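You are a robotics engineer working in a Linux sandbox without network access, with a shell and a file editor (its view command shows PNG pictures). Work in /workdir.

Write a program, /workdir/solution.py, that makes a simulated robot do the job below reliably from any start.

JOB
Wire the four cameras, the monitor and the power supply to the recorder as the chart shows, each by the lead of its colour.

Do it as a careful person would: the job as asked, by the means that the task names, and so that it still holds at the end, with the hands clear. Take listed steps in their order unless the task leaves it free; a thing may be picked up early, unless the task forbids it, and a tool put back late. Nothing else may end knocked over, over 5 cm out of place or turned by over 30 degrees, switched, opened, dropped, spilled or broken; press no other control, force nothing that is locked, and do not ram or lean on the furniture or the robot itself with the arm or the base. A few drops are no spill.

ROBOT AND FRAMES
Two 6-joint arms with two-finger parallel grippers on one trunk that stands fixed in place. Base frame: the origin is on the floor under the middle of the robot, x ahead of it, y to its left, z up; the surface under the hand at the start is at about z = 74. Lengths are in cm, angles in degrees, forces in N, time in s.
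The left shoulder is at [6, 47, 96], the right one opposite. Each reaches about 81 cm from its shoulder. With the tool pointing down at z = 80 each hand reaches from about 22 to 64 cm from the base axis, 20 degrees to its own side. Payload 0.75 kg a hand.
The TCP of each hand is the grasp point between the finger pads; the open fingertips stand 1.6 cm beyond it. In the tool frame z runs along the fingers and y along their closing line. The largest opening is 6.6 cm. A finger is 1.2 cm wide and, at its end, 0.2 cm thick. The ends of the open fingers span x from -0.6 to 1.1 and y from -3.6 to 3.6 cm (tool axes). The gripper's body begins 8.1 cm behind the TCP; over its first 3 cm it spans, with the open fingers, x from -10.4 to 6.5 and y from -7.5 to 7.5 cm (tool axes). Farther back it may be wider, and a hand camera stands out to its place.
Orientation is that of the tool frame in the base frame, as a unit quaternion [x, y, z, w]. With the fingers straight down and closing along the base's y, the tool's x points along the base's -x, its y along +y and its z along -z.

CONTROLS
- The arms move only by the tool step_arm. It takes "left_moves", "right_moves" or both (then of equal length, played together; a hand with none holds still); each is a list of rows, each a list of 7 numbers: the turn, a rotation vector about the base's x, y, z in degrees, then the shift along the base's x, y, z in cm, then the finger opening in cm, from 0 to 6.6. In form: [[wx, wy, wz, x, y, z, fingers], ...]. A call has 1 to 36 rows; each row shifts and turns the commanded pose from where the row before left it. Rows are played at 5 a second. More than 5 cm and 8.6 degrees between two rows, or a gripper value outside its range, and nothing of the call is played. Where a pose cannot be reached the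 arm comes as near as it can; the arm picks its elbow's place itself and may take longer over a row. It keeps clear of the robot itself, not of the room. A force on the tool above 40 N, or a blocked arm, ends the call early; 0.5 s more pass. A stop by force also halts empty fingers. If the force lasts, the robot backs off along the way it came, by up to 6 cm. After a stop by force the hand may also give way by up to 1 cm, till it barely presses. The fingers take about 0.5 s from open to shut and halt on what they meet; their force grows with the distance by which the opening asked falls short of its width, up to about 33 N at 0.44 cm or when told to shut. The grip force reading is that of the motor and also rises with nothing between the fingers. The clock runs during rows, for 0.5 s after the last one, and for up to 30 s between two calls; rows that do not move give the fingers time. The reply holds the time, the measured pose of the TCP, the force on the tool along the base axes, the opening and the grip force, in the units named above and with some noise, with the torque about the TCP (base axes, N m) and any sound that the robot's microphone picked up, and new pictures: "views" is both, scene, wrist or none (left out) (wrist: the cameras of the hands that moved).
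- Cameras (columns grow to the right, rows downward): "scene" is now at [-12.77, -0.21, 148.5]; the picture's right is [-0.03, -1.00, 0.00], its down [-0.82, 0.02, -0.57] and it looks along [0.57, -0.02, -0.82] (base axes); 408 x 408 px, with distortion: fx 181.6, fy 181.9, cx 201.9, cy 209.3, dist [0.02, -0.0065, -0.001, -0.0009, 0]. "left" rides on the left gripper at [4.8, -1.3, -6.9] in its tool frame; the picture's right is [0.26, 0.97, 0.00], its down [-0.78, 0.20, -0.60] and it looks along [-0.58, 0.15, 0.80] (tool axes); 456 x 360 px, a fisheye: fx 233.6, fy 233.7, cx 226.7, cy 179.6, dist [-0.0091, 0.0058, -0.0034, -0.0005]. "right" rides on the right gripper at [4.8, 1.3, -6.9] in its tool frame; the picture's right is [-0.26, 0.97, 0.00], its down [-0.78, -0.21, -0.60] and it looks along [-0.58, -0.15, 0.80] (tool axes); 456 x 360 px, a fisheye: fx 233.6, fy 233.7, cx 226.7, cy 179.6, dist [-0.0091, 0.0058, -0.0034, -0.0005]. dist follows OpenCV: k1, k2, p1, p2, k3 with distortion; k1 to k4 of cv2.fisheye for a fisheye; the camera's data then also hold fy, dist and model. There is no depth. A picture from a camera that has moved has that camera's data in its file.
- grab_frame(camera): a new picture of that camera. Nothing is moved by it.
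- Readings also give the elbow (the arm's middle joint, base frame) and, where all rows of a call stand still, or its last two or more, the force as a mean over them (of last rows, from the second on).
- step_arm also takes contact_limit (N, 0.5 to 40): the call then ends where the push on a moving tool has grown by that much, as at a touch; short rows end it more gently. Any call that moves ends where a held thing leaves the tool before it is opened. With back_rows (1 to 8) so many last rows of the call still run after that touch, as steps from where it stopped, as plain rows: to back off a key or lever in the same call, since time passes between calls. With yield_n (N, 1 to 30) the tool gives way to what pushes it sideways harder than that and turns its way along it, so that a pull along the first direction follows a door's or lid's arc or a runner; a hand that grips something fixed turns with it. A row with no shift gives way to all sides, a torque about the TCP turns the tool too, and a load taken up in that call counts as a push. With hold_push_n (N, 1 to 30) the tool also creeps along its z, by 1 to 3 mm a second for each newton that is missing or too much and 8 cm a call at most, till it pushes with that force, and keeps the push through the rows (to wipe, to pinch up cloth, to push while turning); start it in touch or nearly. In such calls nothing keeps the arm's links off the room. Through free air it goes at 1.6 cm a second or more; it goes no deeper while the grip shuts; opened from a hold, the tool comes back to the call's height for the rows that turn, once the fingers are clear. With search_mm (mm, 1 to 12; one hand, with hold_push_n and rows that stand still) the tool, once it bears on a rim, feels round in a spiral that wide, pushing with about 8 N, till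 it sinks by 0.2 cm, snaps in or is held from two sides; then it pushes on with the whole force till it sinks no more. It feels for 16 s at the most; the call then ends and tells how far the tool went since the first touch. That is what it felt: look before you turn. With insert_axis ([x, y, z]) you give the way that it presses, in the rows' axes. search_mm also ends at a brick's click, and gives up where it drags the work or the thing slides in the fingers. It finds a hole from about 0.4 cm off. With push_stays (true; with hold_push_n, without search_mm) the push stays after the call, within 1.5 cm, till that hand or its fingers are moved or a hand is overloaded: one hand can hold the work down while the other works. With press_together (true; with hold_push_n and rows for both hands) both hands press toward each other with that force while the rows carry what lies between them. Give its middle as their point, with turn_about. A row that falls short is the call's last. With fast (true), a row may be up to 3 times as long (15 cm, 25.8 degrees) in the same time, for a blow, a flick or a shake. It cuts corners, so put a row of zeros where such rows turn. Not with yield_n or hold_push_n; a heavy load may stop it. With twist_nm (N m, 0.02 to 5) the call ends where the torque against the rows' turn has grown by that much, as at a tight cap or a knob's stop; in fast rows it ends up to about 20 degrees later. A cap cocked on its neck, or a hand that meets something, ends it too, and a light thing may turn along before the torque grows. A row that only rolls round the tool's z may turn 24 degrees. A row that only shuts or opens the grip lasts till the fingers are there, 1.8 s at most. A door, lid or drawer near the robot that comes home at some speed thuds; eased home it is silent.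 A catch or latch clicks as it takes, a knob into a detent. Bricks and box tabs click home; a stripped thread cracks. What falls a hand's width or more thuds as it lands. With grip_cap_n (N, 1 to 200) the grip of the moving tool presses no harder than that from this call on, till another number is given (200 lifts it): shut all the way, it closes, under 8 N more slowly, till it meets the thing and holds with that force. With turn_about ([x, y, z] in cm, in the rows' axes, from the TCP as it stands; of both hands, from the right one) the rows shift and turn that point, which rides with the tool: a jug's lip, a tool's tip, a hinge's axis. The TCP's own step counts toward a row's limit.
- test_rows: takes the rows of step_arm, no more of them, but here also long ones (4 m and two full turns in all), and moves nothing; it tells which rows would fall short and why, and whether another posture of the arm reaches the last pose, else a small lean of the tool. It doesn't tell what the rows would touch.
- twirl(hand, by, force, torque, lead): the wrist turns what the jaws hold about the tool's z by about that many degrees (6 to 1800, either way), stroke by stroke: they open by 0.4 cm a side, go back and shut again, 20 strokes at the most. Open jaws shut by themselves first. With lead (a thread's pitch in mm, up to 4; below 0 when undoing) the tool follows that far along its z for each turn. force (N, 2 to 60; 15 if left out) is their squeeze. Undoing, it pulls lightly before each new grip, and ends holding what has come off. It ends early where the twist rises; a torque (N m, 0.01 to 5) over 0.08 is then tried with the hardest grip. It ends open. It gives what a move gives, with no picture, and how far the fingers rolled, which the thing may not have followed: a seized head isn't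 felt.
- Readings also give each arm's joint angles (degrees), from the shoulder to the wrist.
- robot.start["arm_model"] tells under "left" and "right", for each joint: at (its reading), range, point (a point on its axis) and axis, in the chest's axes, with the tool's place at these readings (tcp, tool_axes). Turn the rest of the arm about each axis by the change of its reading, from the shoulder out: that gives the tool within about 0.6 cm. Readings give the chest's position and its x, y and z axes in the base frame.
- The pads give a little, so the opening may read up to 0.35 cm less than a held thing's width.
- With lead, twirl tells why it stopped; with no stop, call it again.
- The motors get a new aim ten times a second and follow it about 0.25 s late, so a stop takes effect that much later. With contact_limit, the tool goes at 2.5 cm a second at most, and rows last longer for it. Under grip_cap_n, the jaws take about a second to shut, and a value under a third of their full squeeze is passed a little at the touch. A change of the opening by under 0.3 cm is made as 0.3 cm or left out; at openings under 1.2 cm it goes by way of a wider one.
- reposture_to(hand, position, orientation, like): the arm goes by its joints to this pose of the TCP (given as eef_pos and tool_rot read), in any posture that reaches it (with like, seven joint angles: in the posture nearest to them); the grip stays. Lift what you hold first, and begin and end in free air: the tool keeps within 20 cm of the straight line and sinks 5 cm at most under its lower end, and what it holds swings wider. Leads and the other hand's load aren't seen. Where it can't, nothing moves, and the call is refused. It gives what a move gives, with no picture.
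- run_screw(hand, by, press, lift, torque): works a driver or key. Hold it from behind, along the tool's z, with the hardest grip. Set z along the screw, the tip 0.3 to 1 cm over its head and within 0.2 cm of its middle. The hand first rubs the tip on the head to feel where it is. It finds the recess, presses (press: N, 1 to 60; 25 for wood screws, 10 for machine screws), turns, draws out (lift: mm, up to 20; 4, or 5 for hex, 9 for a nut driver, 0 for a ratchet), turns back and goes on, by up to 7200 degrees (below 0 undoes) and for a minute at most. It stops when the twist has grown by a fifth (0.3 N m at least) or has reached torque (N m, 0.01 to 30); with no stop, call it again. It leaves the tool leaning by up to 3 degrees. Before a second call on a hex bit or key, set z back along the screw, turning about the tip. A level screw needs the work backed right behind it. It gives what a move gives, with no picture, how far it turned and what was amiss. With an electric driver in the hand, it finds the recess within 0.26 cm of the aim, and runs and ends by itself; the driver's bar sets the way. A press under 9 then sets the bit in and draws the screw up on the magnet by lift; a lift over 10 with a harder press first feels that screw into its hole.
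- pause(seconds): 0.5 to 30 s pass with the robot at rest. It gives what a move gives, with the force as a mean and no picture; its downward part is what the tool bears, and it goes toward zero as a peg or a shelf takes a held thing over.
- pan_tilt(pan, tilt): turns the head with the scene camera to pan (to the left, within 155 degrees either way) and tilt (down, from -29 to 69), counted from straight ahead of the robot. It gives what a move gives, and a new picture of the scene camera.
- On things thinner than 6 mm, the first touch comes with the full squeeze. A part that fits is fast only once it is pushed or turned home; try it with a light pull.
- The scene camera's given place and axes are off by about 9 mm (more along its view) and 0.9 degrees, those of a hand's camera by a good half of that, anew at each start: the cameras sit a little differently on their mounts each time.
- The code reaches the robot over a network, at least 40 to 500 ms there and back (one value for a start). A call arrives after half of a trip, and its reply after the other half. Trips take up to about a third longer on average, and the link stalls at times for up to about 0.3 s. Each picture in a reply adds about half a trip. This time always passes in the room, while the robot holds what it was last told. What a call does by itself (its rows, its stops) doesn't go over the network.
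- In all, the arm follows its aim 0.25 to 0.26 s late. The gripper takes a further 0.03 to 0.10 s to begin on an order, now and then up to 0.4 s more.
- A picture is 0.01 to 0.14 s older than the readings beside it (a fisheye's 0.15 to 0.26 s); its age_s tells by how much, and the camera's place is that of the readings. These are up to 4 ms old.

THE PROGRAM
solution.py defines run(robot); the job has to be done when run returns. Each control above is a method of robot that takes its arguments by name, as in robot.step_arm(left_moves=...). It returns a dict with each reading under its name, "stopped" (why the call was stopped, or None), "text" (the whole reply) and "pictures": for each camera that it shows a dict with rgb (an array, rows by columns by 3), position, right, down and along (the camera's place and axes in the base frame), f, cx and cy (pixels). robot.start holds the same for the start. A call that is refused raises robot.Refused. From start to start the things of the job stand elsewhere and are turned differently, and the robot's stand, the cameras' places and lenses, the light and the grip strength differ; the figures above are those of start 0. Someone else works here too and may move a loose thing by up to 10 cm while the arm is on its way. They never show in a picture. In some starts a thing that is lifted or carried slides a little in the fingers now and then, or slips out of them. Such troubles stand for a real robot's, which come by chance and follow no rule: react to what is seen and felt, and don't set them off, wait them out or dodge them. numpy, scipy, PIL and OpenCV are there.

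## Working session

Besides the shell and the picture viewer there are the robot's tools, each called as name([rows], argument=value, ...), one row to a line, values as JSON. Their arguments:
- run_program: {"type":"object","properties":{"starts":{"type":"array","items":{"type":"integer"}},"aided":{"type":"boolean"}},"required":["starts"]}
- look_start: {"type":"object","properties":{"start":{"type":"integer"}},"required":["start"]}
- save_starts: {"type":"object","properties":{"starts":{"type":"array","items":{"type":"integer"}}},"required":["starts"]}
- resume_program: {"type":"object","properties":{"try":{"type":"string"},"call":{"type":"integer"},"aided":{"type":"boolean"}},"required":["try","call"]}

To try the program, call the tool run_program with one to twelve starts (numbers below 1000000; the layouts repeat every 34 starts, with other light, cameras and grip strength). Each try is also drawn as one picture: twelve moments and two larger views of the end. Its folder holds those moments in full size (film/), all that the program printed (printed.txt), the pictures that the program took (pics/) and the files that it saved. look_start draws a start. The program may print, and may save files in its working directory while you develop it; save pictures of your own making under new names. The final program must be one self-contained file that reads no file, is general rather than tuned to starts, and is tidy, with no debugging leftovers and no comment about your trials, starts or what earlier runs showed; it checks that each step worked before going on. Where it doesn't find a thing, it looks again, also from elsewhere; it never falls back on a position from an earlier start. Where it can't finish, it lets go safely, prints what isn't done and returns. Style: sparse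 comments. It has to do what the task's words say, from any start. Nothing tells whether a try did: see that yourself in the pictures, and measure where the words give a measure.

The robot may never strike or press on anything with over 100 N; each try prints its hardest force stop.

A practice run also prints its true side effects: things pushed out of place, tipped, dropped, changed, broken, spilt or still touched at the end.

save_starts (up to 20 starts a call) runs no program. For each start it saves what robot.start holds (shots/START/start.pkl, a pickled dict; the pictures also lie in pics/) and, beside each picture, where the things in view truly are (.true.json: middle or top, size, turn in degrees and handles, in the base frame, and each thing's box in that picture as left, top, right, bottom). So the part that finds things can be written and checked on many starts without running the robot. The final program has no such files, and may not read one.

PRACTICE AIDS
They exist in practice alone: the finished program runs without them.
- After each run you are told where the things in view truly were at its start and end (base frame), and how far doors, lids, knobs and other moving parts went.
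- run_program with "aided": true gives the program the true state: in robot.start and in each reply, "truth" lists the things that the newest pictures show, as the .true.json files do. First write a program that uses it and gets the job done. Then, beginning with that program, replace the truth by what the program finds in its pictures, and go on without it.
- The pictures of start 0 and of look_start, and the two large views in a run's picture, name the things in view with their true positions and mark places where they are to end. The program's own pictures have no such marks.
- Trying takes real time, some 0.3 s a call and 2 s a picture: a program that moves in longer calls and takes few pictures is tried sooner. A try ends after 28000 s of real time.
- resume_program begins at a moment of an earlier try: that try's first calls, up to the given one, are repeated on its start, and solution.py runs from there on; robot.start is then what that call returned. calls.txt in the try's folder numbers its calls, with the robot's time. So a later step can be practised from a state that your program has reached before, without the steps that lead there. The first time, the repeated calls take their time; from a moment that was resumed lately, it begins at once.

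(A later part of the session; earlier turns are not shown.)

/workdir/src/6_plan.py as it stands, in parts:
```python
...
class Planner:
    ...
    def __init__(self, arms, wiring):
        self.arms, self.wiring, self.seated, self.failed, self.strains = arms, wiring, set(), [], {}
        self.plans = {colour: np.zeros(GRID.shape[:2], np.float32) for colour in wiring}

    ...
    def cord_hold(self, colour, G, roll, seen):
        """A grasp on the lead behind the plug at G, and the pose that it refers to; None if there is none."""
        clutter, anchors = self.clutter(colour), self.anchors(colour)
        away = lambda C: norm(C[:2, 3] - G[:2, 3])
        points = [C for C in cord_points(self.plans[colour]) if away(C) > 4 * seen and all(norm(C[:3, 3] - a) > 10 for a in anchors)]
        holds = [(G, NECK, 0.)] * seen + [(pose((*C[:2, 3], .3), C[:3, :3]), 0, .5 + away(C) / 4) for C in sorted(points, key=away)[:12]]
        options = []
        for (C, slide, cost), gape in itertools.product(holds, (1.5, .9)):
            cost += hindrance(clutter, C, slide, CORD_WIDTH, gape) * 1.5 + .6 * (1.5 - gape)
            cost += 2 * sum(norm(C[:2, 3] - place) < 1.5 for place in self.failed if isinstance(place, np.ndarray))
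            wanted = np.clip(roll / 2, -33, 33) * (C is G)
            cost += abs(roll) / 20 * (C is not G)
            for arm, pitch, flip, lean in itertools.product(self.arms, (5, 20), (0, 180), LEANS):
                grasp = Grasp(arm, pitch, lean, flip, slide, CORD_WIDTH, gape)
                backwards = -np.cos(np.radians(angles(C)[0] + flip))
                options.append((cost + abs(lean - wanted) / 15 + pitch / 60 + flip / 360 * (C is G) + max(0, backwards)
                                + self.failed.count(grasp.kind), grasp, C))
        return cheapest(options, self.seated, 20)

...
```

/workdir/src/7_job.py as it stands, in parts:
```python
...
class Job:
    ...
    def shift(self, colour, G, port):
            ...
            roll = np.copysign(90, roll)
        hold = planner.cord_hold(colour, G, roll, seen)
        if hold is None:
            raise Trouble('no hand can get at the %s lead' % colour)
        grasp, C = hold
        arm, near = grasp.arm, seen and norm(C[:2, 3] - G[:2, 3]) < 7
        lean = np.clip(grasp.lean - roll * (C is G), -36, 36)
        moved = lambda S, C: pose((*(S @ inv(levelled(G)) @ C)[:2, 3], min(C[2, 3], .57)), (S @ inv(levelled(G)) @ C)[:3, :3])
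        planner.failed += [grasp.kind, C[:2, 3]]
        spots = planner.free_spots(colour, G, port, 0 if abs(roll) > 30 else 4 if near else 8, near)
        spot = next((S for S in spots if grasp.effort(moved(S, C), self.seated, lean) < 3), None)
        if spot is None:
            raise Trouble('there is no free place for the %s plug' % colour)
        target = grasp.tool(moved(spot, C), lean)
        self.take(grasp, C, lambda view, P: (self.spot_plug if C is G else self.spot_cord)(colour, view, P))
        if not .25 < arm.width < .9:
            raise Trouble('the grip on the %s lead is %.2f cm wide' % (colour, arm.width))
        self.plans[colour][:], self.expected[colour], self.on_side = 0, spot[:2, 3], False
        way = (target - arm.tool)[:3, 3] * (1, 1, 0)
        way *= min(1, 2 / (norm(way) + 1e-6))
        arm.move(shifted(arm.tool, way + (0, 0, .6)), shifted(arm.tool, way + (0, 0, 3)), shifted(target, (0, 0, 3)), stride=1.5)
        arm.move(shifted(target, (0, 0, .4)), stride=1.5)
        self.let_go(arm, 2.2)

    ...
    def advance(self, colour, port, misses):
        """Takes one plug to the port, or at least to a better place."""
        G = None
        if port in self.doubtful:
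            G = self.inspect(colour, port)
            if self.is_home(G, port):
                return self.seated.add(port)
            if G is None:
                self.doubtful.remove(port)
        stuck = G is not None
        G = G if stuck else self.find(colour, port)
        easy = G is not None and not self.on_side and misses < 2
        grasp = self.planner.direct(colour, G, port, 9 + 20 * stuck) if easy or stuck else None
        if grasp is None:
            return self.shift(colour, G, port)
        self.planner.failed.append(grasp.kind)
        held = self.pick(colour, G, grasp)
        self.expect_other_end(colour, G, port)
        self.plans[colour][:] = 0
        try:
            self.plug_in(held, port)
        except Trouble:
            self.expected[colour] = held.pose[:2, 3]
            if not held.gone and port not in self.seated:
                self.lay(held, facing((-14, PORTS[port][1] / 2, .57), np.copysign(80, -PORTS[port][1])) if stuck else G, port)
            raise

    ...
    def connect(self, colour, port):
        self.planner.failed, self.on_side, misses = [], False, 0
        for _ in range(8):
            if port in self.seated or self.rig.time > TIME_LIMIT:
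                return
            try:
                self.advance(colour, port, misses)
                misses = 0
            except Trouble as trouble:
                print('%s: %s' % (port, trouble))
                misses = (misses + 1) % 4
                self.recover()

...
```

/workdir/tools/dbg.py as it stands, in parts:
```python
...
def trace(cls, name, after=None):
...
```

run_program(starts=[0,3,4,6,7,10,13,20,21,24,31,32], aided=true)

```text
start 0: the program ran to its end; ended at 57 s after 31 calls; force stops 0; side effects: none; picture: runs/019_start0/film.png
truly, at the start (base frame, cm): green network lead middle [26.2, -1.2, 74.3]; green network plug middle [25.8, 21.1, 74.6], turned 1.0 degrees; green network plug middle [26.5, -23.4, 74.6], turned -179.0 degrees; white video lead middle [30.1, -0.5, 74.3]; white video plug middle [30.1, 21.6, 74.6], turned 0.0 degrees; white video plug middle [30.1, -22.6, 74.6], turned 180.0 degrees; red network lead middle [42.4, 1.0, 74.4]; red network plug middle [37.2, 22.6, 74.6], turned 12.0 degrees; red network plug middle [48.6, -20.3, 74.7], turned -161.0 degrees; blue network lead middle [42.8, -18.9, 74.5]; blue network plug middle [36.1, 2.3, 74.6], turned 19.0 degrees; blue network plug middle [48.2, -40.5, 74.6], turned -169.0 degrees; black power lead middle [42.4, -11.6, 74.5]; black power plug middle [48.6, 9.4, 74.7], turned -23.0 degrees; black power plug middle [40.6, -33.3, 74.6], turned -179.0 degrees; yellow network lead middle [46.5, -5.8, 74.3]
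truly, at the end (base frame, cm): green network lead middle [26.2, -1.2, 74.3]; green network plug middle [25.8, 21.1, 74.6], turned 1.0 degrees; green network plug middle [26.5, -23.4, 74.6], turned -179.0 degrees; white video lead middle [30.1, -0.5, 74.3]; white video plug middle [30.1, 21.6, 74.6], turned 0.0 degrees; white video plug middle [30.1, -22.6, 74.6], turned 180.0 degrees; red network lead middle [42.4, 1.0, 74.4]; red network plug middle [37.2, 22.6, 74.6], turned 12.0 degrees; red network plug middle [48.6, -20.3, 74.7], turned -161.0 degrees; blue network lead middle [40.7, -15.3, 74.5]; blue network plug middle [35.2, 6.1, 74.6], turned 20.0 degrees; blue network plug middle [43.9, -37.3, 74.6], turned -173.0 degrees; black power lead middle [42.4, -11.6, 74.5]; black power plug middle [48.6, 9.4, 74.7], turned -23.0 degrees; black power plug middle [40.6, -33.3, 74.6], turned -179.0 degrees; yellow network lead middle [46.5, -5.8, 74.3]
tion.py", line 1383, in g
    try: r = f(s, *a, **k)
             ~^^^^^^^^^^^^
  File "solution.py", line 950, in direct
    options.append((cost + extra + abs(lean - roll) / 10 + 1.5 * self.failed.count(grasp.kind), grasp, G))
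                                                                 ~~~~~~~~~~~~~~~~~^^^^^^^^^^^^
ValueError: operands could not be broadcast together with shapes (2,) (3,) 

seated 0 missing ['48 V', 'CAM A', 'CAM B', 'CAM C', 'CAM D', 'CH 1', 'CH 2', 'CH 3', 'CH 4', 'VIDEO', 'monitor', 'supply'] troubles 0 shifts 1 cpu 10

start 3: the program ran to its end; ended at 104 s after 50 calls; force stops 1, the hardest at 40 N; side effects: none; picture: runs/019_start3/film.png
truly, at the start (base frame, cm): green network lead middle [25.1, 1.9, 74.3]; green network plug middle [24.7, 24.2, 74.6], turned 1.0 degrees; green network plug middle [25.4, -20.3, 74.6], turned -179.0 degrees; white video lead middle [30.8, 10.8, 74.4]; white video plug middle [32.9, 32.7, 74.6], turned -9.0 degrees; white video plug middle [31.1, -11.1, 74.7], turned -172.0 degrees; red network lead middle [31.1, 2.1, 74.3]; red network plug middle [34.5, 24.0, 74.6], turned -13.0 degrees; red network plug middle [29.2, -20.1, 74.6], turned 176.0 degrees; blue network lead middle [35.6, -0.6, 74.4]; blue network plug middle [39.2, 21.3, 74.6], turned -8.0 degrees; blue network plug middle [32.0, -22.5, 74.6], turned 173.0 degrees; black power lead middle [37.6, -5.3, 74.3]; black power plug middle [34.5, 16.4, 74.6], turned 11.0 degrees; black power plug middle [40.0, -27.3, 74.6], turned -173.0 degrees; yellow network lead middle [43.1, 11.8, 74.3]
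truly, at the end (base frame, cm): green network lead middle [25.1, 1.9, 74.3]; green network plug middle [24.7, 24.2, 74.6], turned 1.0 degrees; green network plug middle [25.4, -20.3, 74.6], turned -179.0 degrees; white video lead middle [30.3, 10.9, 74.4]; white video plug middle [32.9, 32.8, 74.6], turned -8.0 degrees; white video plug middle [31.0, -10.9, 74.7], turned -167.0 degrees; red network lead middle [31.0, 2.1, 74.3]; red network plug middle [34.5, 24.0, 74.6], turned -13.0 degrees; red network plug middle [29.1, -20.1, 74.6], turned 178.0 degrees; blue network lead middle [31.3, -14.0, 74.9]; blue network plug middle [34.5, 7.7, 75.1], turned -22.0 degrees; blue network plug middle [33.0, -36.1, 74.6], turned -174.0 degrees; black power lead middle [36.6, -6.0, 74.3]; black power plug middle [34.3, 16.0, 74.6], turned 0.0 degrees; black power plug middle [40.1, -27.8, 74.6], turned -173.0 degrees; yellow network lead middle [33.1, -6.4, 76.2]
tion.py", line 1383, in g
    try: r = f(s, *a, **k)
             ~^^^^^^^^^^^^
  File "solution.py", line 950, in direct
    options.append((cost + extra + abs(lean - roll) / 10 + 1.5 * self.failed.count(grasp.kind), grasp, G))
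                                                                 ~~~~~~~~~~~~~~~~~^^^^^^^^^^^^
ValueError: operands could not be broadcast together with shapes (2,) (3,) 

seated 1 missing ['48 V', 'CAM A', 'CAM B', 'CAM D', 'CH 1', 'CH 2', 'CH 3', 'CH 4', 'VIDEO', 'monitor', 'supply'] troubles 0 shifts 1 cpu 16

start 4: the program ran to its end; ended at 291 s after 114 calls; force stops 0; side effects: none; picture: runs/019_start4/film.png
truly, at the start (base frame, cm): green network lead middle [25.6, -9.2, 74.3]; green network plug middle [25.8, 13.1, 74.6], turned 0.0 degrees; green network plug middle [25.5, -31.4, 74.6], turned -179.0 degrees; white video lead middle [31.0, 2.6, 74.6]; white video plug middle [30.4, 24.5, 74.6], turned 7.0 degrees; white video plug middle [29.9, -19.3, 74.7], turned 180.0 degrees; red network lead middle [30.6, -4.5, 74.5]; red network plug middle [33.4, 17.5, 74.8], turned 86.0 degrees; red network plug middle [26.6, -26.4, 74.7], turned 78.0 degrees; blue network lead middle [36.0, -15.9, 74.3]; blue network plug middle [35.5, 6.3, 74.6], turned 1.0 degrees; blue network plug middle [36.6, -38.2, 74.6], turned -179.0 degrees; black power lead middle [45.6, -13.6, 74.3]; black power plug middle [45.2, 8.4, 74.6], turned 1.0 degrees; black power plug middle [46.1, -35.7, 74.6], turned -179.0 degrees; yellow network lead middle [40.1, 0.2, 74.3]
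truly, at the end (base frame, cm): green network lead middle [25.6, -9.2, 74.3]; green network plug middle [25.8, 13.1, 74.6], turned 0.0 degrees; green network plug middle [25.5, -31.4, 74.6], turned -179.0 degrees; white video lead middle [31.0, 2.6, 74.6]; white video plug middle [30.4, 24.5, 74.6], turned 7.0 degrees; white video plug middle [30.0, -19.3, 74.7], turned -180.0 degrees; red network lead middle [30.6, -4.5, 74.5]; red network plug middle [33.4, 17.5, 74.8], turned 86.0 degrees; red network plug middle [26.6, -26.4, 74.7], turned 78.0 degrees; blue network lead middle [35.9, -16.0, 74.3]; blue network plug middle [35.5, 6.3, 74.6], turned 1.0 degrees; blue network plug middle [36.6, -38.2, 74.6], turned -177.0 degrees; black power lead middle [34.8, -22.8, 74.6]; black power plug middle [42.6, -4.1, 74.7], turned -38.0 degrees; black power plug middle [41.5, -40.6, 74.8], turned -135.0 degrees; yellow network lead middle [40.0, 0.2, 74.3]
tion.py", line 1383, in g
    try: r = f(s, *a, **k)
             ~^^^^^^^^^^^^
  File "solution.py", line 950, in direct
    options.append((cost + extra + abs(lean - roll) / 10 + 1.5 * self.failed.count(grasp.kind), grasp, G))
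                                                                 ~~~~~~~~~~~~~~~~~^^^^^^^^^^^^
ValueError: operands could not be broadcast together with shapes (2,) (3,) 

seated 0 missing ['48 V', 'CAM A', 'CAM B', 'CAM C', 'CAM D', 'CH 1', 'CH 2', 'CH 3', 'CH 4', 'VIDEO', 'monitor', 'supply'] troubles 2 shifts 1 cpu 47

start 6: the program ran to its end; ended at 343 s after 153 calls; force stops 22, the hardest at 52 N; side effects: none; picture: runs/019_start6/film.png
truly, at the start (base frame, cm): green network lead middle [22.0, -4.8, 74.3]; green network plug middle [19.7, 17.3, 74.6], turned 6.0 degrees; green network plug middle [24.4, -26.9, 74.6], turned -174.0 degrees; white video lead middle [25.1, 4.5, 74.3]; white video plug middle [25.1, 26.5, 74.6], turned 0.0 degrees; white video plug middle [25.1, -17.6, 74.6], turned 180.0 degrees; red network lead middle [28.8, -1.2, 74.3]; red network plug middle [28.9, 21.1, 74.6], turned 0.0 degrees; red network plug middle [28.6, -23.4, 74.6], turned 180.0 degrees; blue network lead middle [36.7, -7.3, 74.3]; blue network plug middle [30.9, 14.2, 74.6], turned 11.0 degrees; blue network plug middle [42.7, -28.7, 74.6], turned -167.0 degrees; black power lead middle [34.5, -12.7, 74.4]; black power plug middle [34.7, 9.3, 74.7], turned -5.0 degrees; black power plug middle [37.0, -34.5, 74.6], turned -172.0 degrees; yellow network lead middle [35.8, 5.8, 74.5]
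truly, at the end (base frame, cm): green network lead middle [22.0, -4.8, 74.3]; green network plug middle [19.7, 17.3, 74.6], turned 6.0 degrees; green network plug middle [24.4, -26.9, 74.6], turned -174.0 degrees; white video lead middle [25.1, 4.5, 74.3]; white video plug middle [25.1, 26.5, 74.6], turned 0.0 degrees; white video plug middle [25.1, -17.6, 74.6], turned 180.0 degrees; red network lead middle [27.4, -1.5, 74.3]; red network plug middle [28.9, 20.8, 74.6], turned -4.0 degrees; red network plug middle [25.9, -23.7, 74.6], turned 174.0 degrees; blue network lead middle [33.2, -14.5, 76.1]; blue network plug middle [43.7, -3.4, 77.8], turned -89.0 degrees; blue network plug middle [43.7, -25.6, 77.8], turned -89.0 degrees; black power lead middle [30.2, -15.2, 74.7]; black power plug middle [30.6, 6.3, 74.6], turned 4.0 degrees; black power plug middle [35.7, -35.0, 74.6], turned -141.0 degrees; yellow network lead middle [32.0, 0.8, 74.4]
^^^^^^^^
  File "solution.py", line 1191, in shift
    hold = planner.cord_hold(colour, G, roll, seen)
  File "solution.py", line 1383, in g
    try: r = f(s, *a, **k)
             ~^^^^^^^^^^^^
  File "solution.py", line 969, in cord_hold
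    + self.failed.count(grasp.kind), grasp, C))
      ~~~~~~~~~~~~~~~~~^^^^^^^^^^^^
ValueError: operands could not be broadcast together with shapes (2,) (3,) 

seated 2 missing ['48 V', 'CAM A', 'CAM B', 'CAM C', 'CH 1', 'CH 2', 'CH 4', 'VIDEO', 'monitor', 'supply'] troubles 3 shifts 1 cpu 39

start 7: the program ran to its end; ended at 53 s after 31 calls; force stops 0; side effects: none; picture: runs/019_start7/film.png
truly, at the start (base frame, cm): green network lead middle [20.3, 1.4, 74.3]; green network plug middle [20.8, 23.7, 74.6], turned -1.0 degrees; green network plug middle [19.8, -20.8, 74.6], turned 179.0 degrees; white video lead middle [25.7, 8.5, 74.3]; white video plug middle [25.7, 30.5, 74.6], turned 0.0 degrees; white video plug middle [25.5, -13.6, 74.6], turned 180.0 degrees; red network lead middle [39.4, 9.9, 74.3]; red network plug middle [35.7, 31.9, 74.6], turned 10.0 degrees; red network plug middle [43.1, -12.0, 74.6], turned -170.0 degrees; blue network lead middle [29.3, 1.1, 74.3]; blue network plug middle [28.1, 23.3, 74.6], turned 3.0 degrees; blue network plug middle [30.5, -21.1, 74.6], turned -177.0 degrees; black power lead middle [39.2, -9.2, 74.4]; black power plug middle [32.8, 11.8, 74.7], turned 24.0 degrees; black power plug middle [43.7, -30.8, 74.6], turned -169.0 degrees; yellow network lead middle [36.8, 0.7, 74.3]
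truly, at the end (base frame, cm): green network lead middle [20.3, 1.4, 74.3]; green network plug middle [20.8, 23.7, 74.6], turned -1.0 degrees; green network plug middle [19.8, -20.8, 74.6], turned 179.0 degrees; white video lead middle [25.7, 8.5, 74.3]; white video plug middle [25.7, 30.5, 74.6], turned 0.0 degrees; white video plug middle [25.5, -13.6, 74.6], turned 180.0 degrees; red network lead middle [39.4, 9.9, 74.3]; red network plug middle [35.7, 31.9, 74.6], turned 10.0 degrees; red network plug middle [43.1, -12.0, 74.6], turned -170.0 degrees; blue network lead middle [29.3, 1.1, 74.3]; blue network plug middle [28.1, 23.3, 74.6], turned 3.0 degrees; blue network plug middle [30.5, -21.1, 74.6], turned -177.0 degrees; black power lead middle [35.8, -8.3, 74.6]; black power plug middle [33.1, 13.3, 74.6], turned 18.0 degrees; black power plug middle [38.4, -29.9, 74.6], turned -161.0 degrees; yellow network lead middle [36.3, 0.8, 74.3]
tion.py", line 1383, in g
    try: r = f(s, *a, **k)
             ~^^^^^^^^^^^^
  File "solution.py", line 950, in direct
    options.append((cost + extra + abs(lean - roll) / 10 + 1.5 * self.failed.count(grasp.kind), grasp, G))
                                                                 ~~~~~~~~~~~~~~~~~^^^^^^^^^^^^
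ValueError: operands could not be broadcast together with shapes (2,) (3,) 

seated 0 missing ['48 V', 'CAM A', 'CAM B', 'CAM C', 'CAM D', 'CH 1', 'CH 2', 'CH 3', 'CH 4', 'VIDEO', 'monitor', 'supply'] troubles 0 shifts 1 cpu 6

start 10: the program ran to its end; ended at 55 s after 31 calls; force stops 0; side effects: none; picture: runs/019_start10/film.png
truly, at the start (base frame, cm): green network lead middle [25.2, 3.2, 74.3]; green network plug middle [25.9, 25.4, 74.6], turned -2.0 degrees; green network plug middle [24.5, -19.0, 74.6], turned 178.0 degrees; white video lead middle [30.5, 4.3, 74.4]; white video plug middle [30.1, 26.3, 74.6], turned 0.0 degrees; white video plug middle [31.9, -17.8, 74.7], turned -175.0 degrees; red network lead middle [41.7, -10.4, 74.3]; red network plug middle [41.6, 11.9, 74.6], turned 0.0 degrees; red network plug middle [41.6, -32.6, 74.6], turned -180.0 degrees; blue network lead middle [32.3, -6.0, 74.3]; blue network plug middle [35.4, 16.1, 74.6], turned -8.0 degrees; blue network plug middle [29.2, -28.0, 74.6], turned 172.0 degrees; black power lead middle [48.3, -5.7, 74.3]; black power plug middle [47.8, 16.4, 74.6], turned 3.0 degrees; black power plug middle [48.2, -27.8, 74.6], turned -180.0 degrees; yellow network lead middle [46.6, 9.0, 74.4]
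truly, at the end (base frame, cm): green network lead middle [25.2, 3.2, 74.3]; green network plug middle [25.9, 25.4, 74.6], turned -2.0 degrees; green network plug middle [24.5, -19.0, 74.6], turned 178.0 degrees; white video lead middle [30.5, 4.3, 74.4]; white video plug middle [30.1, 26.3, 74.6], turned 0.0 degrees; white video plug middle [31.9, -17.8, 74.7], turned -175.0 degrees; red network lead middle [41.7, -10.4, 74.3]; red network plug middle [41.6, 11.9, 74.6], turned 0.0 degrees; red network plug middle [41.6, -32.6, 74.6], turned -179.0 degrees; blue network lead middle [32.3, -6.0, 74.3]; blue network plug middle [35.4, 16.1, 74.6], turned -8.0 degrees; blue network plug middle [29.2, -28.0, 74.6], turned 172.0 degrees; black power lead middle [46.9, -3.8, 74.3]; black power plug middle [47.8, 18.0, 74.6], turned 5.0 degrees; black power plug middle [42.7, -25.5, 74.6], turned 168.0 degrees; yellow network lead middle [46.3, 9.2, 74.4]
tion.py", line 1383, in g
    try: r = f(s, *a, **k)
             ~^^^^^^^^^^^^
  File "solution.py", line 950, in direct
    options.append((cost + extra + abs(lean - roll) / 10 + 1.5 * self.failed.count(grasp.kind), grasp, G))
                                                                 ~~~~~~~~~~~~~~~~~^^^^^^^^^^^^
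ValueError: operands could not be broadcast together with shapes (2,) (3,) 

seated 0 missing ['48 V', 'CAM A', 'CAM B', 'CAM C', 'CAM D', 'CH 1', 'CH 2', 'CH 3', 'CH 4', 'VIDEO', 'monitor', 'supply'] troubles 0 shifts 1 cpu 6

start 13: the program ran to its end; ended at 316 s after 131 calls; force stops 14, the hardest at 54 N; side effects: none; picture: runs/019_start13/film.png
truly, at the start (base frame, cm): green network lead middle [22.5, 6.5, 74.3]; green network plug middle [21.4, 28.8, 74.6], turned 3.0 degrees; green network plug middle [23.9, -15.7, 74.6], turned -176.0 degrees; white video lead middle [26.6, 17.3, 74.4]; white video plug middle [27.4, 39.3, 74.6], turned -5.0 degrees; white video plug middle [29.5, -4.4, 74.7], turned -163.0 degrees; red network lead middle [27.3, 6.5, 74.3]; red network plug middle [27.4, 28.7, 74.6], turned 0.0 degrees; red network plug middle [27.1, -15.8, 74.6], turned 180.0 degrees; blue network lead middle [31.7, 5.7, 74.3]; blue network plug middle [32.1, 27.9, 74.6], turned -1.0 degrees; blue network plug middle [31.4, -16.6, 74.6], turned 179.0 degrees; black power lead middle [33.7, -3.7, 74.3]; black power plug middle [33.9, 18.3, 74.6], turned -1.0 degrees; black power plug middle [33.5, -25.8, 74.6], turned 179.0 degrees; yellow network lead middle [36.1, 16.0, 74.3]
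truly, at the end (base frame, cm): green network lead middle [22.0, 6.5, 74.3]; green network plug middle [23.9, -15.7, 74.6], turned -174.0 degrees; white video lead middle [24.2, 14.7, 74.4]; white video plug middle [27.0, 36.4, 74.6], turned -10.0 degrees; white video plug middle [27.3, -6.6, 74.7], turned -153.0 degrees; red network lead middle [26.9, 6.4, 74.3]; red network plug middle [27.4, 28.6, 74.6], turned 0.0 degrees; red network plug middle [27.0, -15.8, 74.6], turned -174.0 degrees; blue network lead middle [31.7, 5.7, 74.3]; blue network plug middle [32.1, 27.9, 74.6], turned -1.0 degrees; blue network plug middle [31.4, -16.6, 74.6], turned 179.0 degrees; black power lead middle [33.8, -3.8, 74.3]; black power plug middle [33.6, 18.3, 74.6], turned 0.0 degrees; black power plug middle [34.4, -25.9, 74.6], turned -178.0 degrees; yellow network lead middle [32.2, -0.9, 76.1]; yellow network plug middle [43.7, 3.1, 77.8], turned -92.0 degrees
tion.py", line 1383, in g
    try: r = f(s, *a, **k)
             ~^^^^^^^^^^^^
  File "solution.py", line 950, in direct
    options.append((cost + extra + abs(lean - roll) / 10 + 1.5 * self.failed.count(grasp.kind), grasp, G))
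                                                                 ~~~~~~~~~~~~~~~~~^^^^^^^^^^^^
ValueError: operands could not be broadcast together with shapes (2,) (3,) 

seated 2 missing ['48 V', 'CAM A', 'CAM B', 'CAM D', 'CH 1', 'CH 2', 'CH 3', 'VIDEO', 'monitor', 'supply'] troubles 2 shifts 1 cpu 38

start 20: the program ran to its end; ended at 64 s after 30 calls; force stops 0; side effects: none; picture: runs/019_start20/film.png
truly, at the start (base frame, cm): green network lead middle [20.3, 5.9, 74.3]; green network plug middle [20.5, 28.2, 74.6], turned 0.0 degrees; green network plug middle [20.2, -16.3, 74.6], turned 180.0 degrees; white video lead middle [25.1, 4.5, 74.3]; white video plug middle [25.1, 26.6, 74.6], turned 0.0 degrees; white video plug middle [25.1, -17.6, 74.6], turned 180.0 degrees; red network lead middle [28.2, -2.6, 74.3]; red network plug middle [28.8, 19.7, 74.6], turned -2.0 degrees; red network plug middle [27.5, -24.8, 74.6], turned 178.0 degrees; blue network lead middle [33.0, -2.6, 74.3]; blue network plug middle [32.6, 19.7, 74.6], turned 1.0 degrees; blue network plug middle [33.5, -24.8, 74.6], turned -179.0 degrees; black power lead middle [39.5, -14.1, 74.3]; black power plug middle [41.7, 7.8, 74.6], turned -3.0 degrees; black power plug middle [37.9, -36.1, 74.6], turned 178.0 degrees; yellow network lead middle [40.4, -1.2, 74.4]
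truly, at the end (base frame, cm): green network lead middle [20.3, 5.9, 74.3]; green network plug middle [20.5, 28.2, 74.6], turned 0.0 degrees; green network plug middle [20.2, -16.3, 74.6], turned 180.0 degrees; white video lead middle [25.1, 4.5, 74.3]; white video plug middle [25.1, 26.6, 74.6], turned 0.0 degrees; white video plug middle [25.1, -17.6, 74.6], turned 180.0 degrees; red network lead middle [28.2, -2.6, 74.3]; red network plug middle [28.8, 19.7, 74.6], turned -2.0 degrees; red network plug middle [27.5, -24.8, 74.6], turned 178.0 degrees; blue network lead middle [32.6, -2.5, 74.3]; blue network plug middle [32.6, 19.8, 74.6], turned -2.0 degrees; blue network plug middle [33.5, -24.8, 74.6], turned -179.0 degrees; black power lead middle [39.5, -14.1, 74.3]; black power plug middle [41.7, 7.8, 74.6], turned -3.0 degrees; black power plug middle [37.9, -36.1, 74.6], turned 178.0 degrees; yellow network lead middle [35.8, 5.2, 74.3]
tion.py", line 1383, in g
    try: r = f(s, *a, **k)
             ~^^^^^^^^^^^^
  File "solution.py", line 950, in direct
    options.append((cost + extra + abs(lean - roll) / 10 + 1.5 * self.failed.count(grasp.kind), grasp, G))
                                                                 ~~~~~~~~~~~~~~~~~^^^^^^^^^^^^
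ValueError: operands could not be broadcast together with shapes (2,) (3,) 

seated 0 missing ['48 V', 'CAM A', 'CAM B', 'CAM C', 'CAM D', 'CH 1', 'CH 2', 'CH 3', 'CH 4', 'VIDEO', 'monitor', 'supply'] troubles 0 shifts 1 cpu 8

start 21: the program ran to its end; ended at 57 s after 36 calls; force stops 0; side effects: none; picture: runs/019_start21/film.png
truly, at the start (base frame, cm): green network lead middle [26.8, -3.4, 74.3]; green network plug middle [25.6, 18.8, 74.6], turned 4.0 degrees; green network plug middle [29.6, -25.5, 74.6], turned -170.0 degrees; white video lead middle [28.5, 13.6, 74.3]; white video plug middle [26.0, 35.4, 74.6], turned 4.0 degrees; white video plug middle [33.9, -7.7, 74.6], turned -158.0 degrees; red network lead middle [36.9, -6.9, 74.3]; red network plug middle [33.9, 15.2, 74.6], turned 8.0 degrees; red network plug middle [39.9, -28.9, 74.6], turned -172.0 degrees; blue network lead middle [37.4, 7.3, 74.5]; blue network plug middle [37.3, 29.6, 74.6], turned 1.0 degrees; blue network plug middle [36.6, -14.9, 74.6], turned 176.0 degrees; black power lead middle [48.7, -9.4, 74.3]; black power plug middle [48.0, 12.6, 74.6], turned 2.0 degrees; black power plug middle [49.4, -31.5, 74.6], turned -179.0 degrees; yellow network lead middle [44.6, -6.5, 74.3]
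truly, at the end (base frame, cm): green network lead middle [26.8, -3.4, 74.3]; green network plug middle [25.6, 18.8, 74.6], turned 4.0 degrees; green network plug middle [29.6, -25.5, 74.6], turned -170.0 degrees; white video lead middle [28.5, 13.6, 74.3]; white video plug middle [26.0, 35.4, 74.6], turned 4.0 degrees; white video plug middle [33.9, -7.7, 74.6], turned -158.0 degrees; red network lead middle [36.9, -6.9, 74.3]; red network plug middle [33.9, 15.2, 74.6], turned 8.0 degrees; red network plug middle [39.9, -28.9, 74.6], turned -172.0 degrees; blue network lead middle [37.4, 7.3, 74.5]; blue network plug middle [37.3, 29.6, 74.6], turned 1.0 degrees; blue network plug middle [36.6, -14.9, 74.6], turned 176.0 degrees; black power lead middle [44.7, 0.7, 74.5]; black power plug middle [49.2, 22.1, 74.6], turned -11.0 degrees; black power plug middle [44.9, -20.6, 75.1], turned -163.0 degrees; yellow network lead middle [44.6, -6.5, 74.3]
tion.py", line 1383, in g
    try: r = f(s, *a, **k)
             ~^^^^^^^^^^^^
  File "solution.py", line 950, in direct
    options.append((cost + extra + abs(lean - roll) / 10 + 1.5 * self.failed.count(grasp.kind), grasp, G))
                                                                 ~~~~~~~~~~~~~~~~~^^^^^^^^^^^^
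ValueError: operands could not be broadcast together with shapes (2,) (3,) 

seated 0 missing ['48 V', 'CAM A', 'CAM B', 'CAM C', 'CAM D', 'CH 1', 'CH 2', 'CH 3', 'CH 4', 'VIDEO', 'monitor', 'supply'] troubles 0 shifts 1 cpu 6

start 24: the program ran to its end; ended at 241 s after 103 calls; force stops 5, the hardest at 41 N; side effects: none; picture: runs/019_start24/film.png
truly, at the start (base frame, cm): green network lead middle [27.4, -13.3, 74.3]; green network plug middle [25.2, 8.8, 74.6], turned 6.0 degrees; green network plug middle [29.9, -35.4, 74.6], turned -175.0 degrees; white video lead middle [29.5, 2.3, 74.4]; white video plug middle [28.6, 24.3, 74.6], turned 1.0 degrees; white video plug middle [32.6, -19.5, 74.7], turned -165.0 degrees; red network lead middle [31.9, -4.1, 74.3]; red network plug middle [32.9, 18.2, 74.6], turned -3.0 degrees; red network plug middle [30.8, -26.3, 74.6], turned 177.0 degrees; blue network lead middle [36.9, -1.8, 74.3]; blue network plug middle [36.1, 20.4, 74.6], turned 2.0 degrees; blue network plug middle [37.7, -24.1, 74.6], turned -178.0 degrees; black power lead middle [47.8, -18.5, 74.3]; black power plug middle [48.9, 3.5, 74.6], turned -3.0 degrees; black power plug middle [46.8, -40.6, 74.6], turned 177.0 degrees; yellow network lead middle [43.8, -10.2, 74.3]
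truly, at the end (base frame, cm): green network lead middle [27.4, -13.3, 74.3]; green network plug middle [25.2, 8.8, 74.6], turned 6.0 degrees; green network plug middle [29.9, -35.4, 74.6], turned -175.0 degrees; white video lead middle [29.5, 2.5, 74.4]; white video plug middle [28.6, 24.5, 74.6], turned 0.0 degrees; white video plug middle [31.6, -19.5, 74.7], turned -172.0 degrees; red network lead middle [31.7, -4.1, 74.3]; red network plug middle [32.9, 18.2, 74.6], turned -3.0 degrees; red network plug middle [30.3, -26.2, 74.6], turned 179.0 degrees; blue network lead middle [36.9, -1.8, 74.3]; blue network plug middle [36.1, 20.4, 74.6], turned 2.0 degrees; blue network plug middle [37.7, -24.1, 74.6], turned -177.0 degrees; black power lead middle [35.6, -27.5, 75.6]; black power plug middle [38.2, -8.2, 74.8], turned -32.0 degrees; yellow network lead middle [42.6, -10.2, 74.3]; yellow network plug middle [42.1, 12.0, 74.6], turned 1.0 degrees
tion.py", line 1383, in g
    try: r = f(s, *a, **k)
             ~^^^^^^^^^^^^
  File "solution.py", line 950, in direct
    options.append((cost + extra + abs(lean - roll) / 10 + 1.5 * self.failed.count(grasp.kind), grasp, G))
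                                                                 ~~~~~~~~~~~~~~~~~^^^^^^^^^^^^
ValueError: operands could not be broadcast together with shapes (2,) (3,) 

seated 1 missing ['48 V', 'CAM A', 'CAM B', 'CAM C', 'CAM D', 'CH 1', 'CH 2', 'CH 3', 'CH 4', 'VIDEO', 'monitor'] troubles 3 shifts 1 cpu 30

start 31: the program ran to its end; ended at 68 s after 32 calls; force stops 0; side effects: none; picture: runs/019_start31/film.png
truly, at the start (base frame, cm): green network lead middle [26.2, 6.8, 74.3]; green network plug middle [26.8, 29.0, 74.6], turned -2.0 degrees; green network plug middle [25.8, -15.5, 74.6], turned 179.0 degrees; white video lead middle [27.2, 20.2, 74.8]; white video plug middle [32.3, 41.5, 74.6], turned -14.0 degrees; white video plug middle [20.2, 0.2, 72.3], turned 153.0 degrees; red network lead middle [33.6, 10.2, 74.3]; red network plug middle [39.2, 31.6, 74.6], turned -23.0 degrees; red network plug middle [30.2, -11.8, 74.6], turned 170.0 degrees; blue network lead middle [48.6, 5.3, 74.4]; blue network plug middle [45.8, 27.3, 74.7], turned 12.0 degrees; blue network plug middle [48.7, -16.9, 74.6], turned 175.0 degrees; black power lead middle [47.1, 15.1, 74.3]; black power plug middle [45.8, 37.1, 74.6], turned 6.0 degrees; black power plug middle [46.3, -7.0, 74.6], turned 174.0 degrees; yellow network lead middle [36.4, 25.3, 74.5]
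truly, at the end (base frame, cm): green network lead middle [26.2, 6.8, 74.3]; green network plug middle [26.8, 29.0, 74.6], turned -2.0 degrees; green network plug middle [25.8, -15.5, 74.6], turned 179.0 degrees; white video lead middle [27.2, 20.2, 74.8]; white video plug middle [32.3, 41.5, 74.6], turned -14.0 degrees; white video plug middle [20.2, 0.2, 72.3], turned 153.0 degrees; red network lead middle [33.6, 10.2, 74.3]; red network plug middle [39.2, 31.6, 74.6], turned -23.0 degrees; red network plug middle [30.2, -11.8, 74.6], turned 170.0 degrees; blue network lead middle [43.4, 5.6, 74.3]; blue network plug middle [45.8, 27.7, 74.6], turned -3.0 degrees; blue network plug middle [41.7, -16.4, 74.6], turned -179.0 degrees; black power lead middle [46.9, 15.1, 74.3]; black power plug middle [45.8, 37.1, 74.6], turned 6.0 degrees; black power plug middle [45.5, -6.9, 74.6], turned 172.0 degrees; yellow network lead middle [36.4, 25.3, 74.5]
tion.py", line 1383, in g
    try: r = f(s, *a, **k)
             ~^^^^^^^^^^^^
  File "solution.py", line 950, in direct
    options.append((cost + extra + abs(lean - roll) / 10 + 1.5 * self.failed.count(grasp.kind), grasp, G))
                                                                 ~~~~~~~~~~~~~~~~~^^^^^^^^^^^^
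ValueError: operands could not be broadcast together with shapes (2,) (3,) 

seated 0 missing ['48 V', 'CAM A', 'CAM B', 'CAM C', 'CAM D', 'CH 1', 'CH 2', 'CH 3', 'CH 4', 'VIDEO', 'monitor', 'supply'] troubles 0 shifts 1 cpu 12

start 32: the program ran to its end; ended at 53 s after 32 calls; force stops 0; side effects: none; picture: runs/019_start32/film.png
truly, at the start (base frame, cm): green network lead middle [26.7, -10.4, 74.3]; green network plug middle [25.2, 11.9, 74.6], turned 7.0 degrees; green network plug middle [27.4, -32.6, 74.6], turned -178.0 degrees; white video lead middle [27.9, 4.6, 74.3]; white video plug middle [26.6, 26.7, 74.6], turned 4.0 degrees; white video plug middle [28.7, -17.4, 74.6], turned -177.0 degrees; red network lead middle [30.8, -3.2, 74.3]; red network plug middle [31.6, 19.0, 74.6], turned -8.0 degrees; red network plug middle [32.2, -25.3, 74.6], turned -175.0 degrees; blue network lead middle [38.0, 1.4, 74.3]; blue network plug middle [39.3, 23.7, 74.6], turned -3.0 degrees; blue network plug middle [36.6, -20.8, 74.6], turned 177.0 degrees; black power lead middle [47.6, -16.7, 74.3]; black power plug middle [49.0, 5.3, 74.6], turned -13.0 degrees; black power plug middle [48.3, -38.7, 74.6], turned 179.0 degrees; yellow network lead middle [41.5, -15.0, 74.3]
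truly, at the end (base frame, cm): green network lead middle [26.7, -10.4, 74.3]; green network plug middle [25.2, 11.9, 74.6], turned 7.0 degrees; green network plug middle [27.4, -32.6, 74.6], turned -178.0 degrees; white video lead middle [27.9, 4.6, 74.3]; white video plug middle [26.6, 26.7, 74.6], turned 4.0 degrees; white video plug middle [28.7, -17.4, 74.6], turned -177.0 degrees; red network lead middle [30.8, -3.2, 74.3]; red network plug middle [31.6, 19.0, 74.6], turned -8.0 degrees; red network plug middle [32.2, -25.3, 74.6], turned -175.0 degrees; blue network lead middle [38.0, 1.4, 74.3]; blue network plug middle [39.3, 23.7, 74.6], turned -3.0 degrees; blue network plug middle [36.6, -20.8, 74.6], turned 177.0 degrees; black power lead middle [44.4, -11.4, 74.3]; black power plug middle [49.1, 10.0, 74.6], turned -12.0 degrees; black power plug middle [43.2, -33.0, 74.6], turned -173.0 degrees; yellow network lead middle [41.4, -15.0, 74.3]
tion.py", line 1383, in g
    try: r = f(s, *a, **k)
             ~^^^^^^^^^^^^
  File "solution.py", line 950, in direct
    options.append((cost + extra + abs(lean - roll) / 10 + 1.5 * self.failed.count(grasp.kind), grasp, G))
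                                                                 ~~~~~~~~~~~~~~~~~^^^^^^^^^^^^
ValueError: operands could not be broadcast together with shapes (2,) (3,) 

seated 0 missing ['48 V', 'CAM A', 'CAM B', 'CAM C', 'CAM D', 'CH 1', 'CH 2', 'CH 3', 'CH 4', 'VIDEO', 'monitor', 'supply'] troubles 0 shifts 1 cpu 6
```

```bash
cd /workdir && python3 - <<'E'
p='src/6_plan.py'; s=open(p).read()
s=s.replace("self.arms, self.wiring, self.seated, self.failed, self.strains = arms, wiring, set(), [], {}","self.arms, self.wiring, self.seated, self.strains = arms, wiring, set(), {}\n        self.failed, self.failed_places = [], []")
s=s.replace("for place in self.failed if isinstance(place, np.ndarray))","for place in self.failed_places)")
open(p,'w').write(s)
p='src/7_job.py'; s=open(p).read()
s=s.replace("        planner.failed += [grasp.kind, C[:2, 3]]\n","        planner.failed.append(grasp.kind)\n        planner.failed_places.append(C[:2, 3])\n")
s=s.replace("        self.plans[colour][:], self.expected[colour], self.on_side = 0, spot[:2, 3], False\n","        planner.failed.pop()\n        self.plans[colour][:], self.expected[colour], self.on_side = 0, spot[:2, 3], False\n")
s=s.replace("self.planner.failed, self.on_side, misses = [], False, 0","self.planner.failed, self.planner.failed_places, self.on_side, misses = [], [], False, 0")
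open(p,'w').write(s)
E
cat > tools/tr.sh <<'E'
#!/bin/sh
# compact trace: tr.sh RUN [from call] [to call] [width]
awk -v a=${2:-0} -v b=${3:-9999} '$1>=a && $1<=b' runs/$1/trace.txt | grep -v -E 'PRINT|  view |survey \(|went since|^ |^Trace' -e '^$' --invert-match 2>/dev/null >/dev/null
awk -v a=${2:-0} -v b=${3:-9999} '$1+0>=a && $1+0<=b && $1+0>0' runs/$1/trace.txt | grep -v -E 'PRINT|  view |went since' | sed -E 's/ -?0 -?0\]/]/g; s/ 0\.57 \|/|/g; s/the commanded pose is now.*//; s/ q \[.*//; s/stopped in row//; s/the force on the tool/F/; s/ +/ /g; s/score //; s/ sh 1.00//; s/\(\w+ \[[^]]*\] ([^)]*)\) ->/(\1) ->/' | cut -c1-${4:-160}
E
sed -i '3d' tools/tr.sh; for s in 4; do echo == $s; tools/tr.sh 019_start$s; done
```

```text
== 4
 8 15 survey (-12 20) -> 
 15 28 survey (-12 -20) -> 
 17 30 survey (-4.10 -29.10) -> 
 17 30 fit v6 black [-3.89 -29.15 0.58 | -88 -1 -1] 0.98 (m 1.00 f 0.97 s 0.00 sur 0) true [ -4. -29.1 0.8] -89 0
 17 30 find (black supply) -> [-3.89 -29.15 0.58 | -88 -1 -1]
 17 30 direct (supply 9) -> <right p12 l6 f0 s-0.3 o2.4>
 19 35 fit v7 black [-3.82 -29.01 0.60 | -89 -3 3] 0.96 (m 0.93 f 1.00 s 0.00 sur 0) true [ -4. -29.1 0.8] -89 0
 21 37 fit v8 black [-3.80 -28.92 0.69 | -89 -2 2] 0.95 (m 0.90 f 0.99 s 0.00 sur 0) true [ -4. -29.1 0.8] -89 0
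 24 42 take (<right p12 l6 f0 s-0.3 o2.4> [-3.89 -29.15 0.58 | -88 -1 -1] ) -> [-3.80 -28.92 0.69 | -89 -2 2] width 1.07 tool [-4.01 -28.79 0.40 | -88]
 24 42 pick (<right p12 l6 f0 s-0.3 o2.4>) -> held 1.07
 26 47 fit v9 black [-5.60 -32.53 3.49 | 1 -1 1] 0.74 (m 0.83 f 1.00 s 0.34 sh 0.46 sur 0) true [ -5.6 -32.6 3.7] 0 3
 26 47 fit_for (supply ) -> True tip [-0.45 0. -0.61] rel [-1. 14. -1.]
 28 49 fit v10 black [-3.24 -32.52 3.95 | 1 3 -0] 0.53 (m 0.75 f 0.92 s 0.59 sh 0.46 sur 2) true [ -2.9 -32.6 4. ] -1 4
 30 71 depth -0.07 tip [0.21 0.21]
 34 75 fit v11 black [-5.38 -32.37 4.23 | 0 3 -1] 0.65 (m 0.82 f 0.93 s 0.45 sh 0.42 sur 0) true [ -5. -32.5 4.2] -1 5
 34 75 fit_for (supply ) -> True tip [-0.12 -0.04 -0.81] rel [-2. 10. 0.]
 36 80 fit v12 black [-2.87 -32.50 3.54 | -1 2 -2] 0.60 (m 0.95 f 0.97 s 0.70 sh 0.47 sur 1) true [ -2.6 -32.6 3.6] -2 2
 38 101 depth 0.01 tip [0.19 0.16]
 42 106 fit v13 black [-5.27 -32.30 4.32 | -0 -1 1] 0.58 (m 0.94 f 1.00 s 0.77 sh 0.44 sur 1) true [ -5.1 -32.3 4.3] -1 4
 42 106 fit_for (supply ) -> True tip [-0.24 -0.02 -0.84] rel [-1. 11. 1.]
 44 110 fit v14 black [-3.62 -32.39 3.63 | 2 29 -1] 0.59 (m 0.60 f 1.00 s 0.39 sh 0.50 sur 3) true [ -2.9 -32.6 3.6] 0 5
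 46 127 depth -0.44 tip [0.19 1.13]
 50 131 fit v15 black [-4.98 -32.35 4.20 | -3 -25 -2] 0.94 (m 1.00 f 0.93 s 0.00 sh 0.50 sur 6) true [ -4.9 -32.5 3.9] -3 -19
 50 131 fit_for (supply ) -> True tip [-0.12 -0.05 -1. ] rel [1. 8. 3.]
 53 138 fit v16 black [-3.48 -32.51 3.39 | -1 -2 -0] 0.56 (m 0.83 f 0.95 s 0.65 sh 0.45 sur 0) true [ -3.2 -32.6 3.3] 1 6
 55 160 depth -0.03 tip [0.08 0.48]
 58 165 !! plug_in (held 1.07 supply) the black plug does not go into supply
 62 173 lay (held 1.07 [-3.89 -29.15 0.58 | -88 -1 -1] supply) -> None
 66 180 survey (-6.50 -30.00) -> 
 66 180 fit v17 black [-8.03 2.20 0.50 | 67 -3 -10] 0.95 (m 0.96 f 0.95 s 0.00 sur 1) true [-7.9 2.2 0.8] 68 -2
 66 180 fit v17 black [-4.30 -32.30 0.53 | -31 -3 2] 1.00 (m 1.00 f 1.00 s 0.00 sur 0) true [ -4.4 -32.2 0.9] -31 -3
 66 180 find (black supply) -> [-4.30 -32.30 0.53 | -31 -3 2]
 66 180 direct (supply 9) -> <right p12 l0 f0 s-0.3 o2.4>
 68 184 fit v18 black [-4.37 -32.32 0.63 | -32 -4 2] 0.96 (m 0.93 f 1.00 s 0.00 sur 0) true [ -4.5 -32.2 0.9] -31 -3
 70 186 fit v19 black [-4.44 -32.24 0.65 | -32 -4 -1] 0.88 (m 0.90 f 0.97 s 0.11 sur 0) true [ -4.5 -32.2 0.9] -31 -3
 72 189 take (<right p12 l0 f0 s-0.3 o2.4> [-4.30 -32.30 0.53 | -31 -3 2] ) -> [-4.44 -32.24 0.65 | -32 -4 -1] width 1.07 tool [-4.41 -32.16 0.49 | -32]
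 72 189 pick (<right p12 l0 f0 s-0.3 o2.4>) -> held 1.07
 74 193 fit v20 black [-5.61 -32.52 3.29 | -0 -2 1] 0.65 (m 0.88 f 1.00 s 0.57 sh 0.42 sur 0) true [ -5.7 -32.5 3.5] 0 1
 74 193 fit_for (supply ) -> True tip [-0.21 -0.03 -0.55] rel [ 0. 18. -1.]
 76 198 fit v21 black [-3.21 -32.47 3.62 | -1 1 -0] 0.59 (m 0.88 f 1.00 s 0.70 sh 0.45 sur 0) true [ -3.3 -32.5 3.8] 0 3
 78 216 depth 0.05 tip [0.01 0.02]
 82 220 fit v22 black [-5.21 -32.35 4.20 | 0 1 0] 0.65 (m 0.65 f 1.00 s 0.34 sh 0.45 sur 0) true [ -5.3 -32.3 4.4] 1 4
 82 220 fit_for (supply ) -> True tip [-0.22 -0.03 -0.56] rel [ 1. 17. -0.]
 84 225 fit v23 black [-3.23 -32.39 3.16 | 4 35 -2] 0.66 (m 0.82 f 0.97 s 0.41 sh 0.56 sur 6) true [ -3.3 -32.3 3.7] 1 3
 86 244 depth 0.07 tip [0.11 0.59]
 90 248 fit v24 black [-4.85 -32.41 4.37 | -1 -32 1] 0.95 (m 0.94 f 1.00 s 0.00 sh 0.45 sur 4) true [ -5.2 -32.2 4.9] -2 -29
 90 248 fit_for (supply ) -> True tip [-0.58 0.09 -0.35] rel [-1. 15. 1.]
 93 255 fit v25 black [-3.51 -32.59 3.06 | -1 30 -0] 0.53 (m 0.54 f 0.99 s 0.46 sh 0.56 sur 1) true [ -3.9 -32.5 3.8] -1 3
 93 255 !! plug_in (held 1.07 supply) the black plug does not show clearly in the fingers
 97 265 lay (held 1.07 [-4.30 -32.30 0.53 | -31 -3 2] supply) -> None
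101 271 survey (-6.50 -30.00) -> 
101 271 fit v26 black [-7.42 2.05 0.54 | 53 -5 -3] 0.88 (m 0.96 f 0.98 s 0.16 sur 2) true [-7.4 2.4 0.8] 51 -3
101 271 fit v26 black [-6.02 -30.96 0.69 | -26 -7 -4] 0.91 (m 0.87 f 0.98 s 0.01 sur 2) true [ -6.2 -31. 0.9] -24 -5
101 271 fit v26 black [-8.38 -1.49 3.32 | -135 -2 13] 0.73 (m 0.78 f 0.85 s 0.00 sur 17) true [-7.4 2.4 0.8] 51 -3
101 271 find (black supply) -> [-6.02 -30.96 0.69 | -26 -7 -4]
101 271 cord_hold (0 True) -> (<right p5 l0 f0 s-2.6 o2.0> [-6.02 -30.96 0.69 | -26 -7 -4])
103 276 fit v27 black [-6.09 -30.97 0.80 | -25 -7 -1] 0.97 (m 0.95 f 0.98 s 0.00 sur 0) true [ -6.2 -31. 0.9] -24 -5
105 278 fit v28 black [-6.16 -30.94 0.80 | -25 -7 -3] 0.88 (m 0.93 f 0.93 s 0.09 sur 0) true [ -6.2 -31. 0.9] -24 -5
108 282 take (<right p5 l0 f0 s-2.6 o2.0> [-6.02 -30.96 0.69 | -26 -7 -4] ) -> [-6.16 -30.94 0.80 | -25 -7 -3] width 0.52 tool [-6.16 -31.07 0.54 | -24]
112 288 shift (supply) -> None
114 291 survey (-9.50 -28.00) -> 
114 291 fit v29 black [-8.20 -0.48 2.70 | 56 -6 -20] 0.88 (m 0.88 f 0.91 s 0.00 sur 4) true [-7.2 2.5 0.8] 52 -3
114 291 fit v29 black [-8.52 -34.17 0.65 | -48 -11 -6] 0.96 (m 0.95 f 1.00 s 0.00 sur 4) true [ -8.7 -34. 1. ] -45 -6
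114 291 fit v29 black [-9.07 -0.17| -132 -1 -28] 0.79 (m 0.81 f 0.88 s 0.10 sur 1) true [-7.2 2.5 0.8] 52 -3
114 291 find (black supply) -> [-8.52 -34.17 0.65 | -48 -11 -6]
114 291 Traceback (most recent call last):
```

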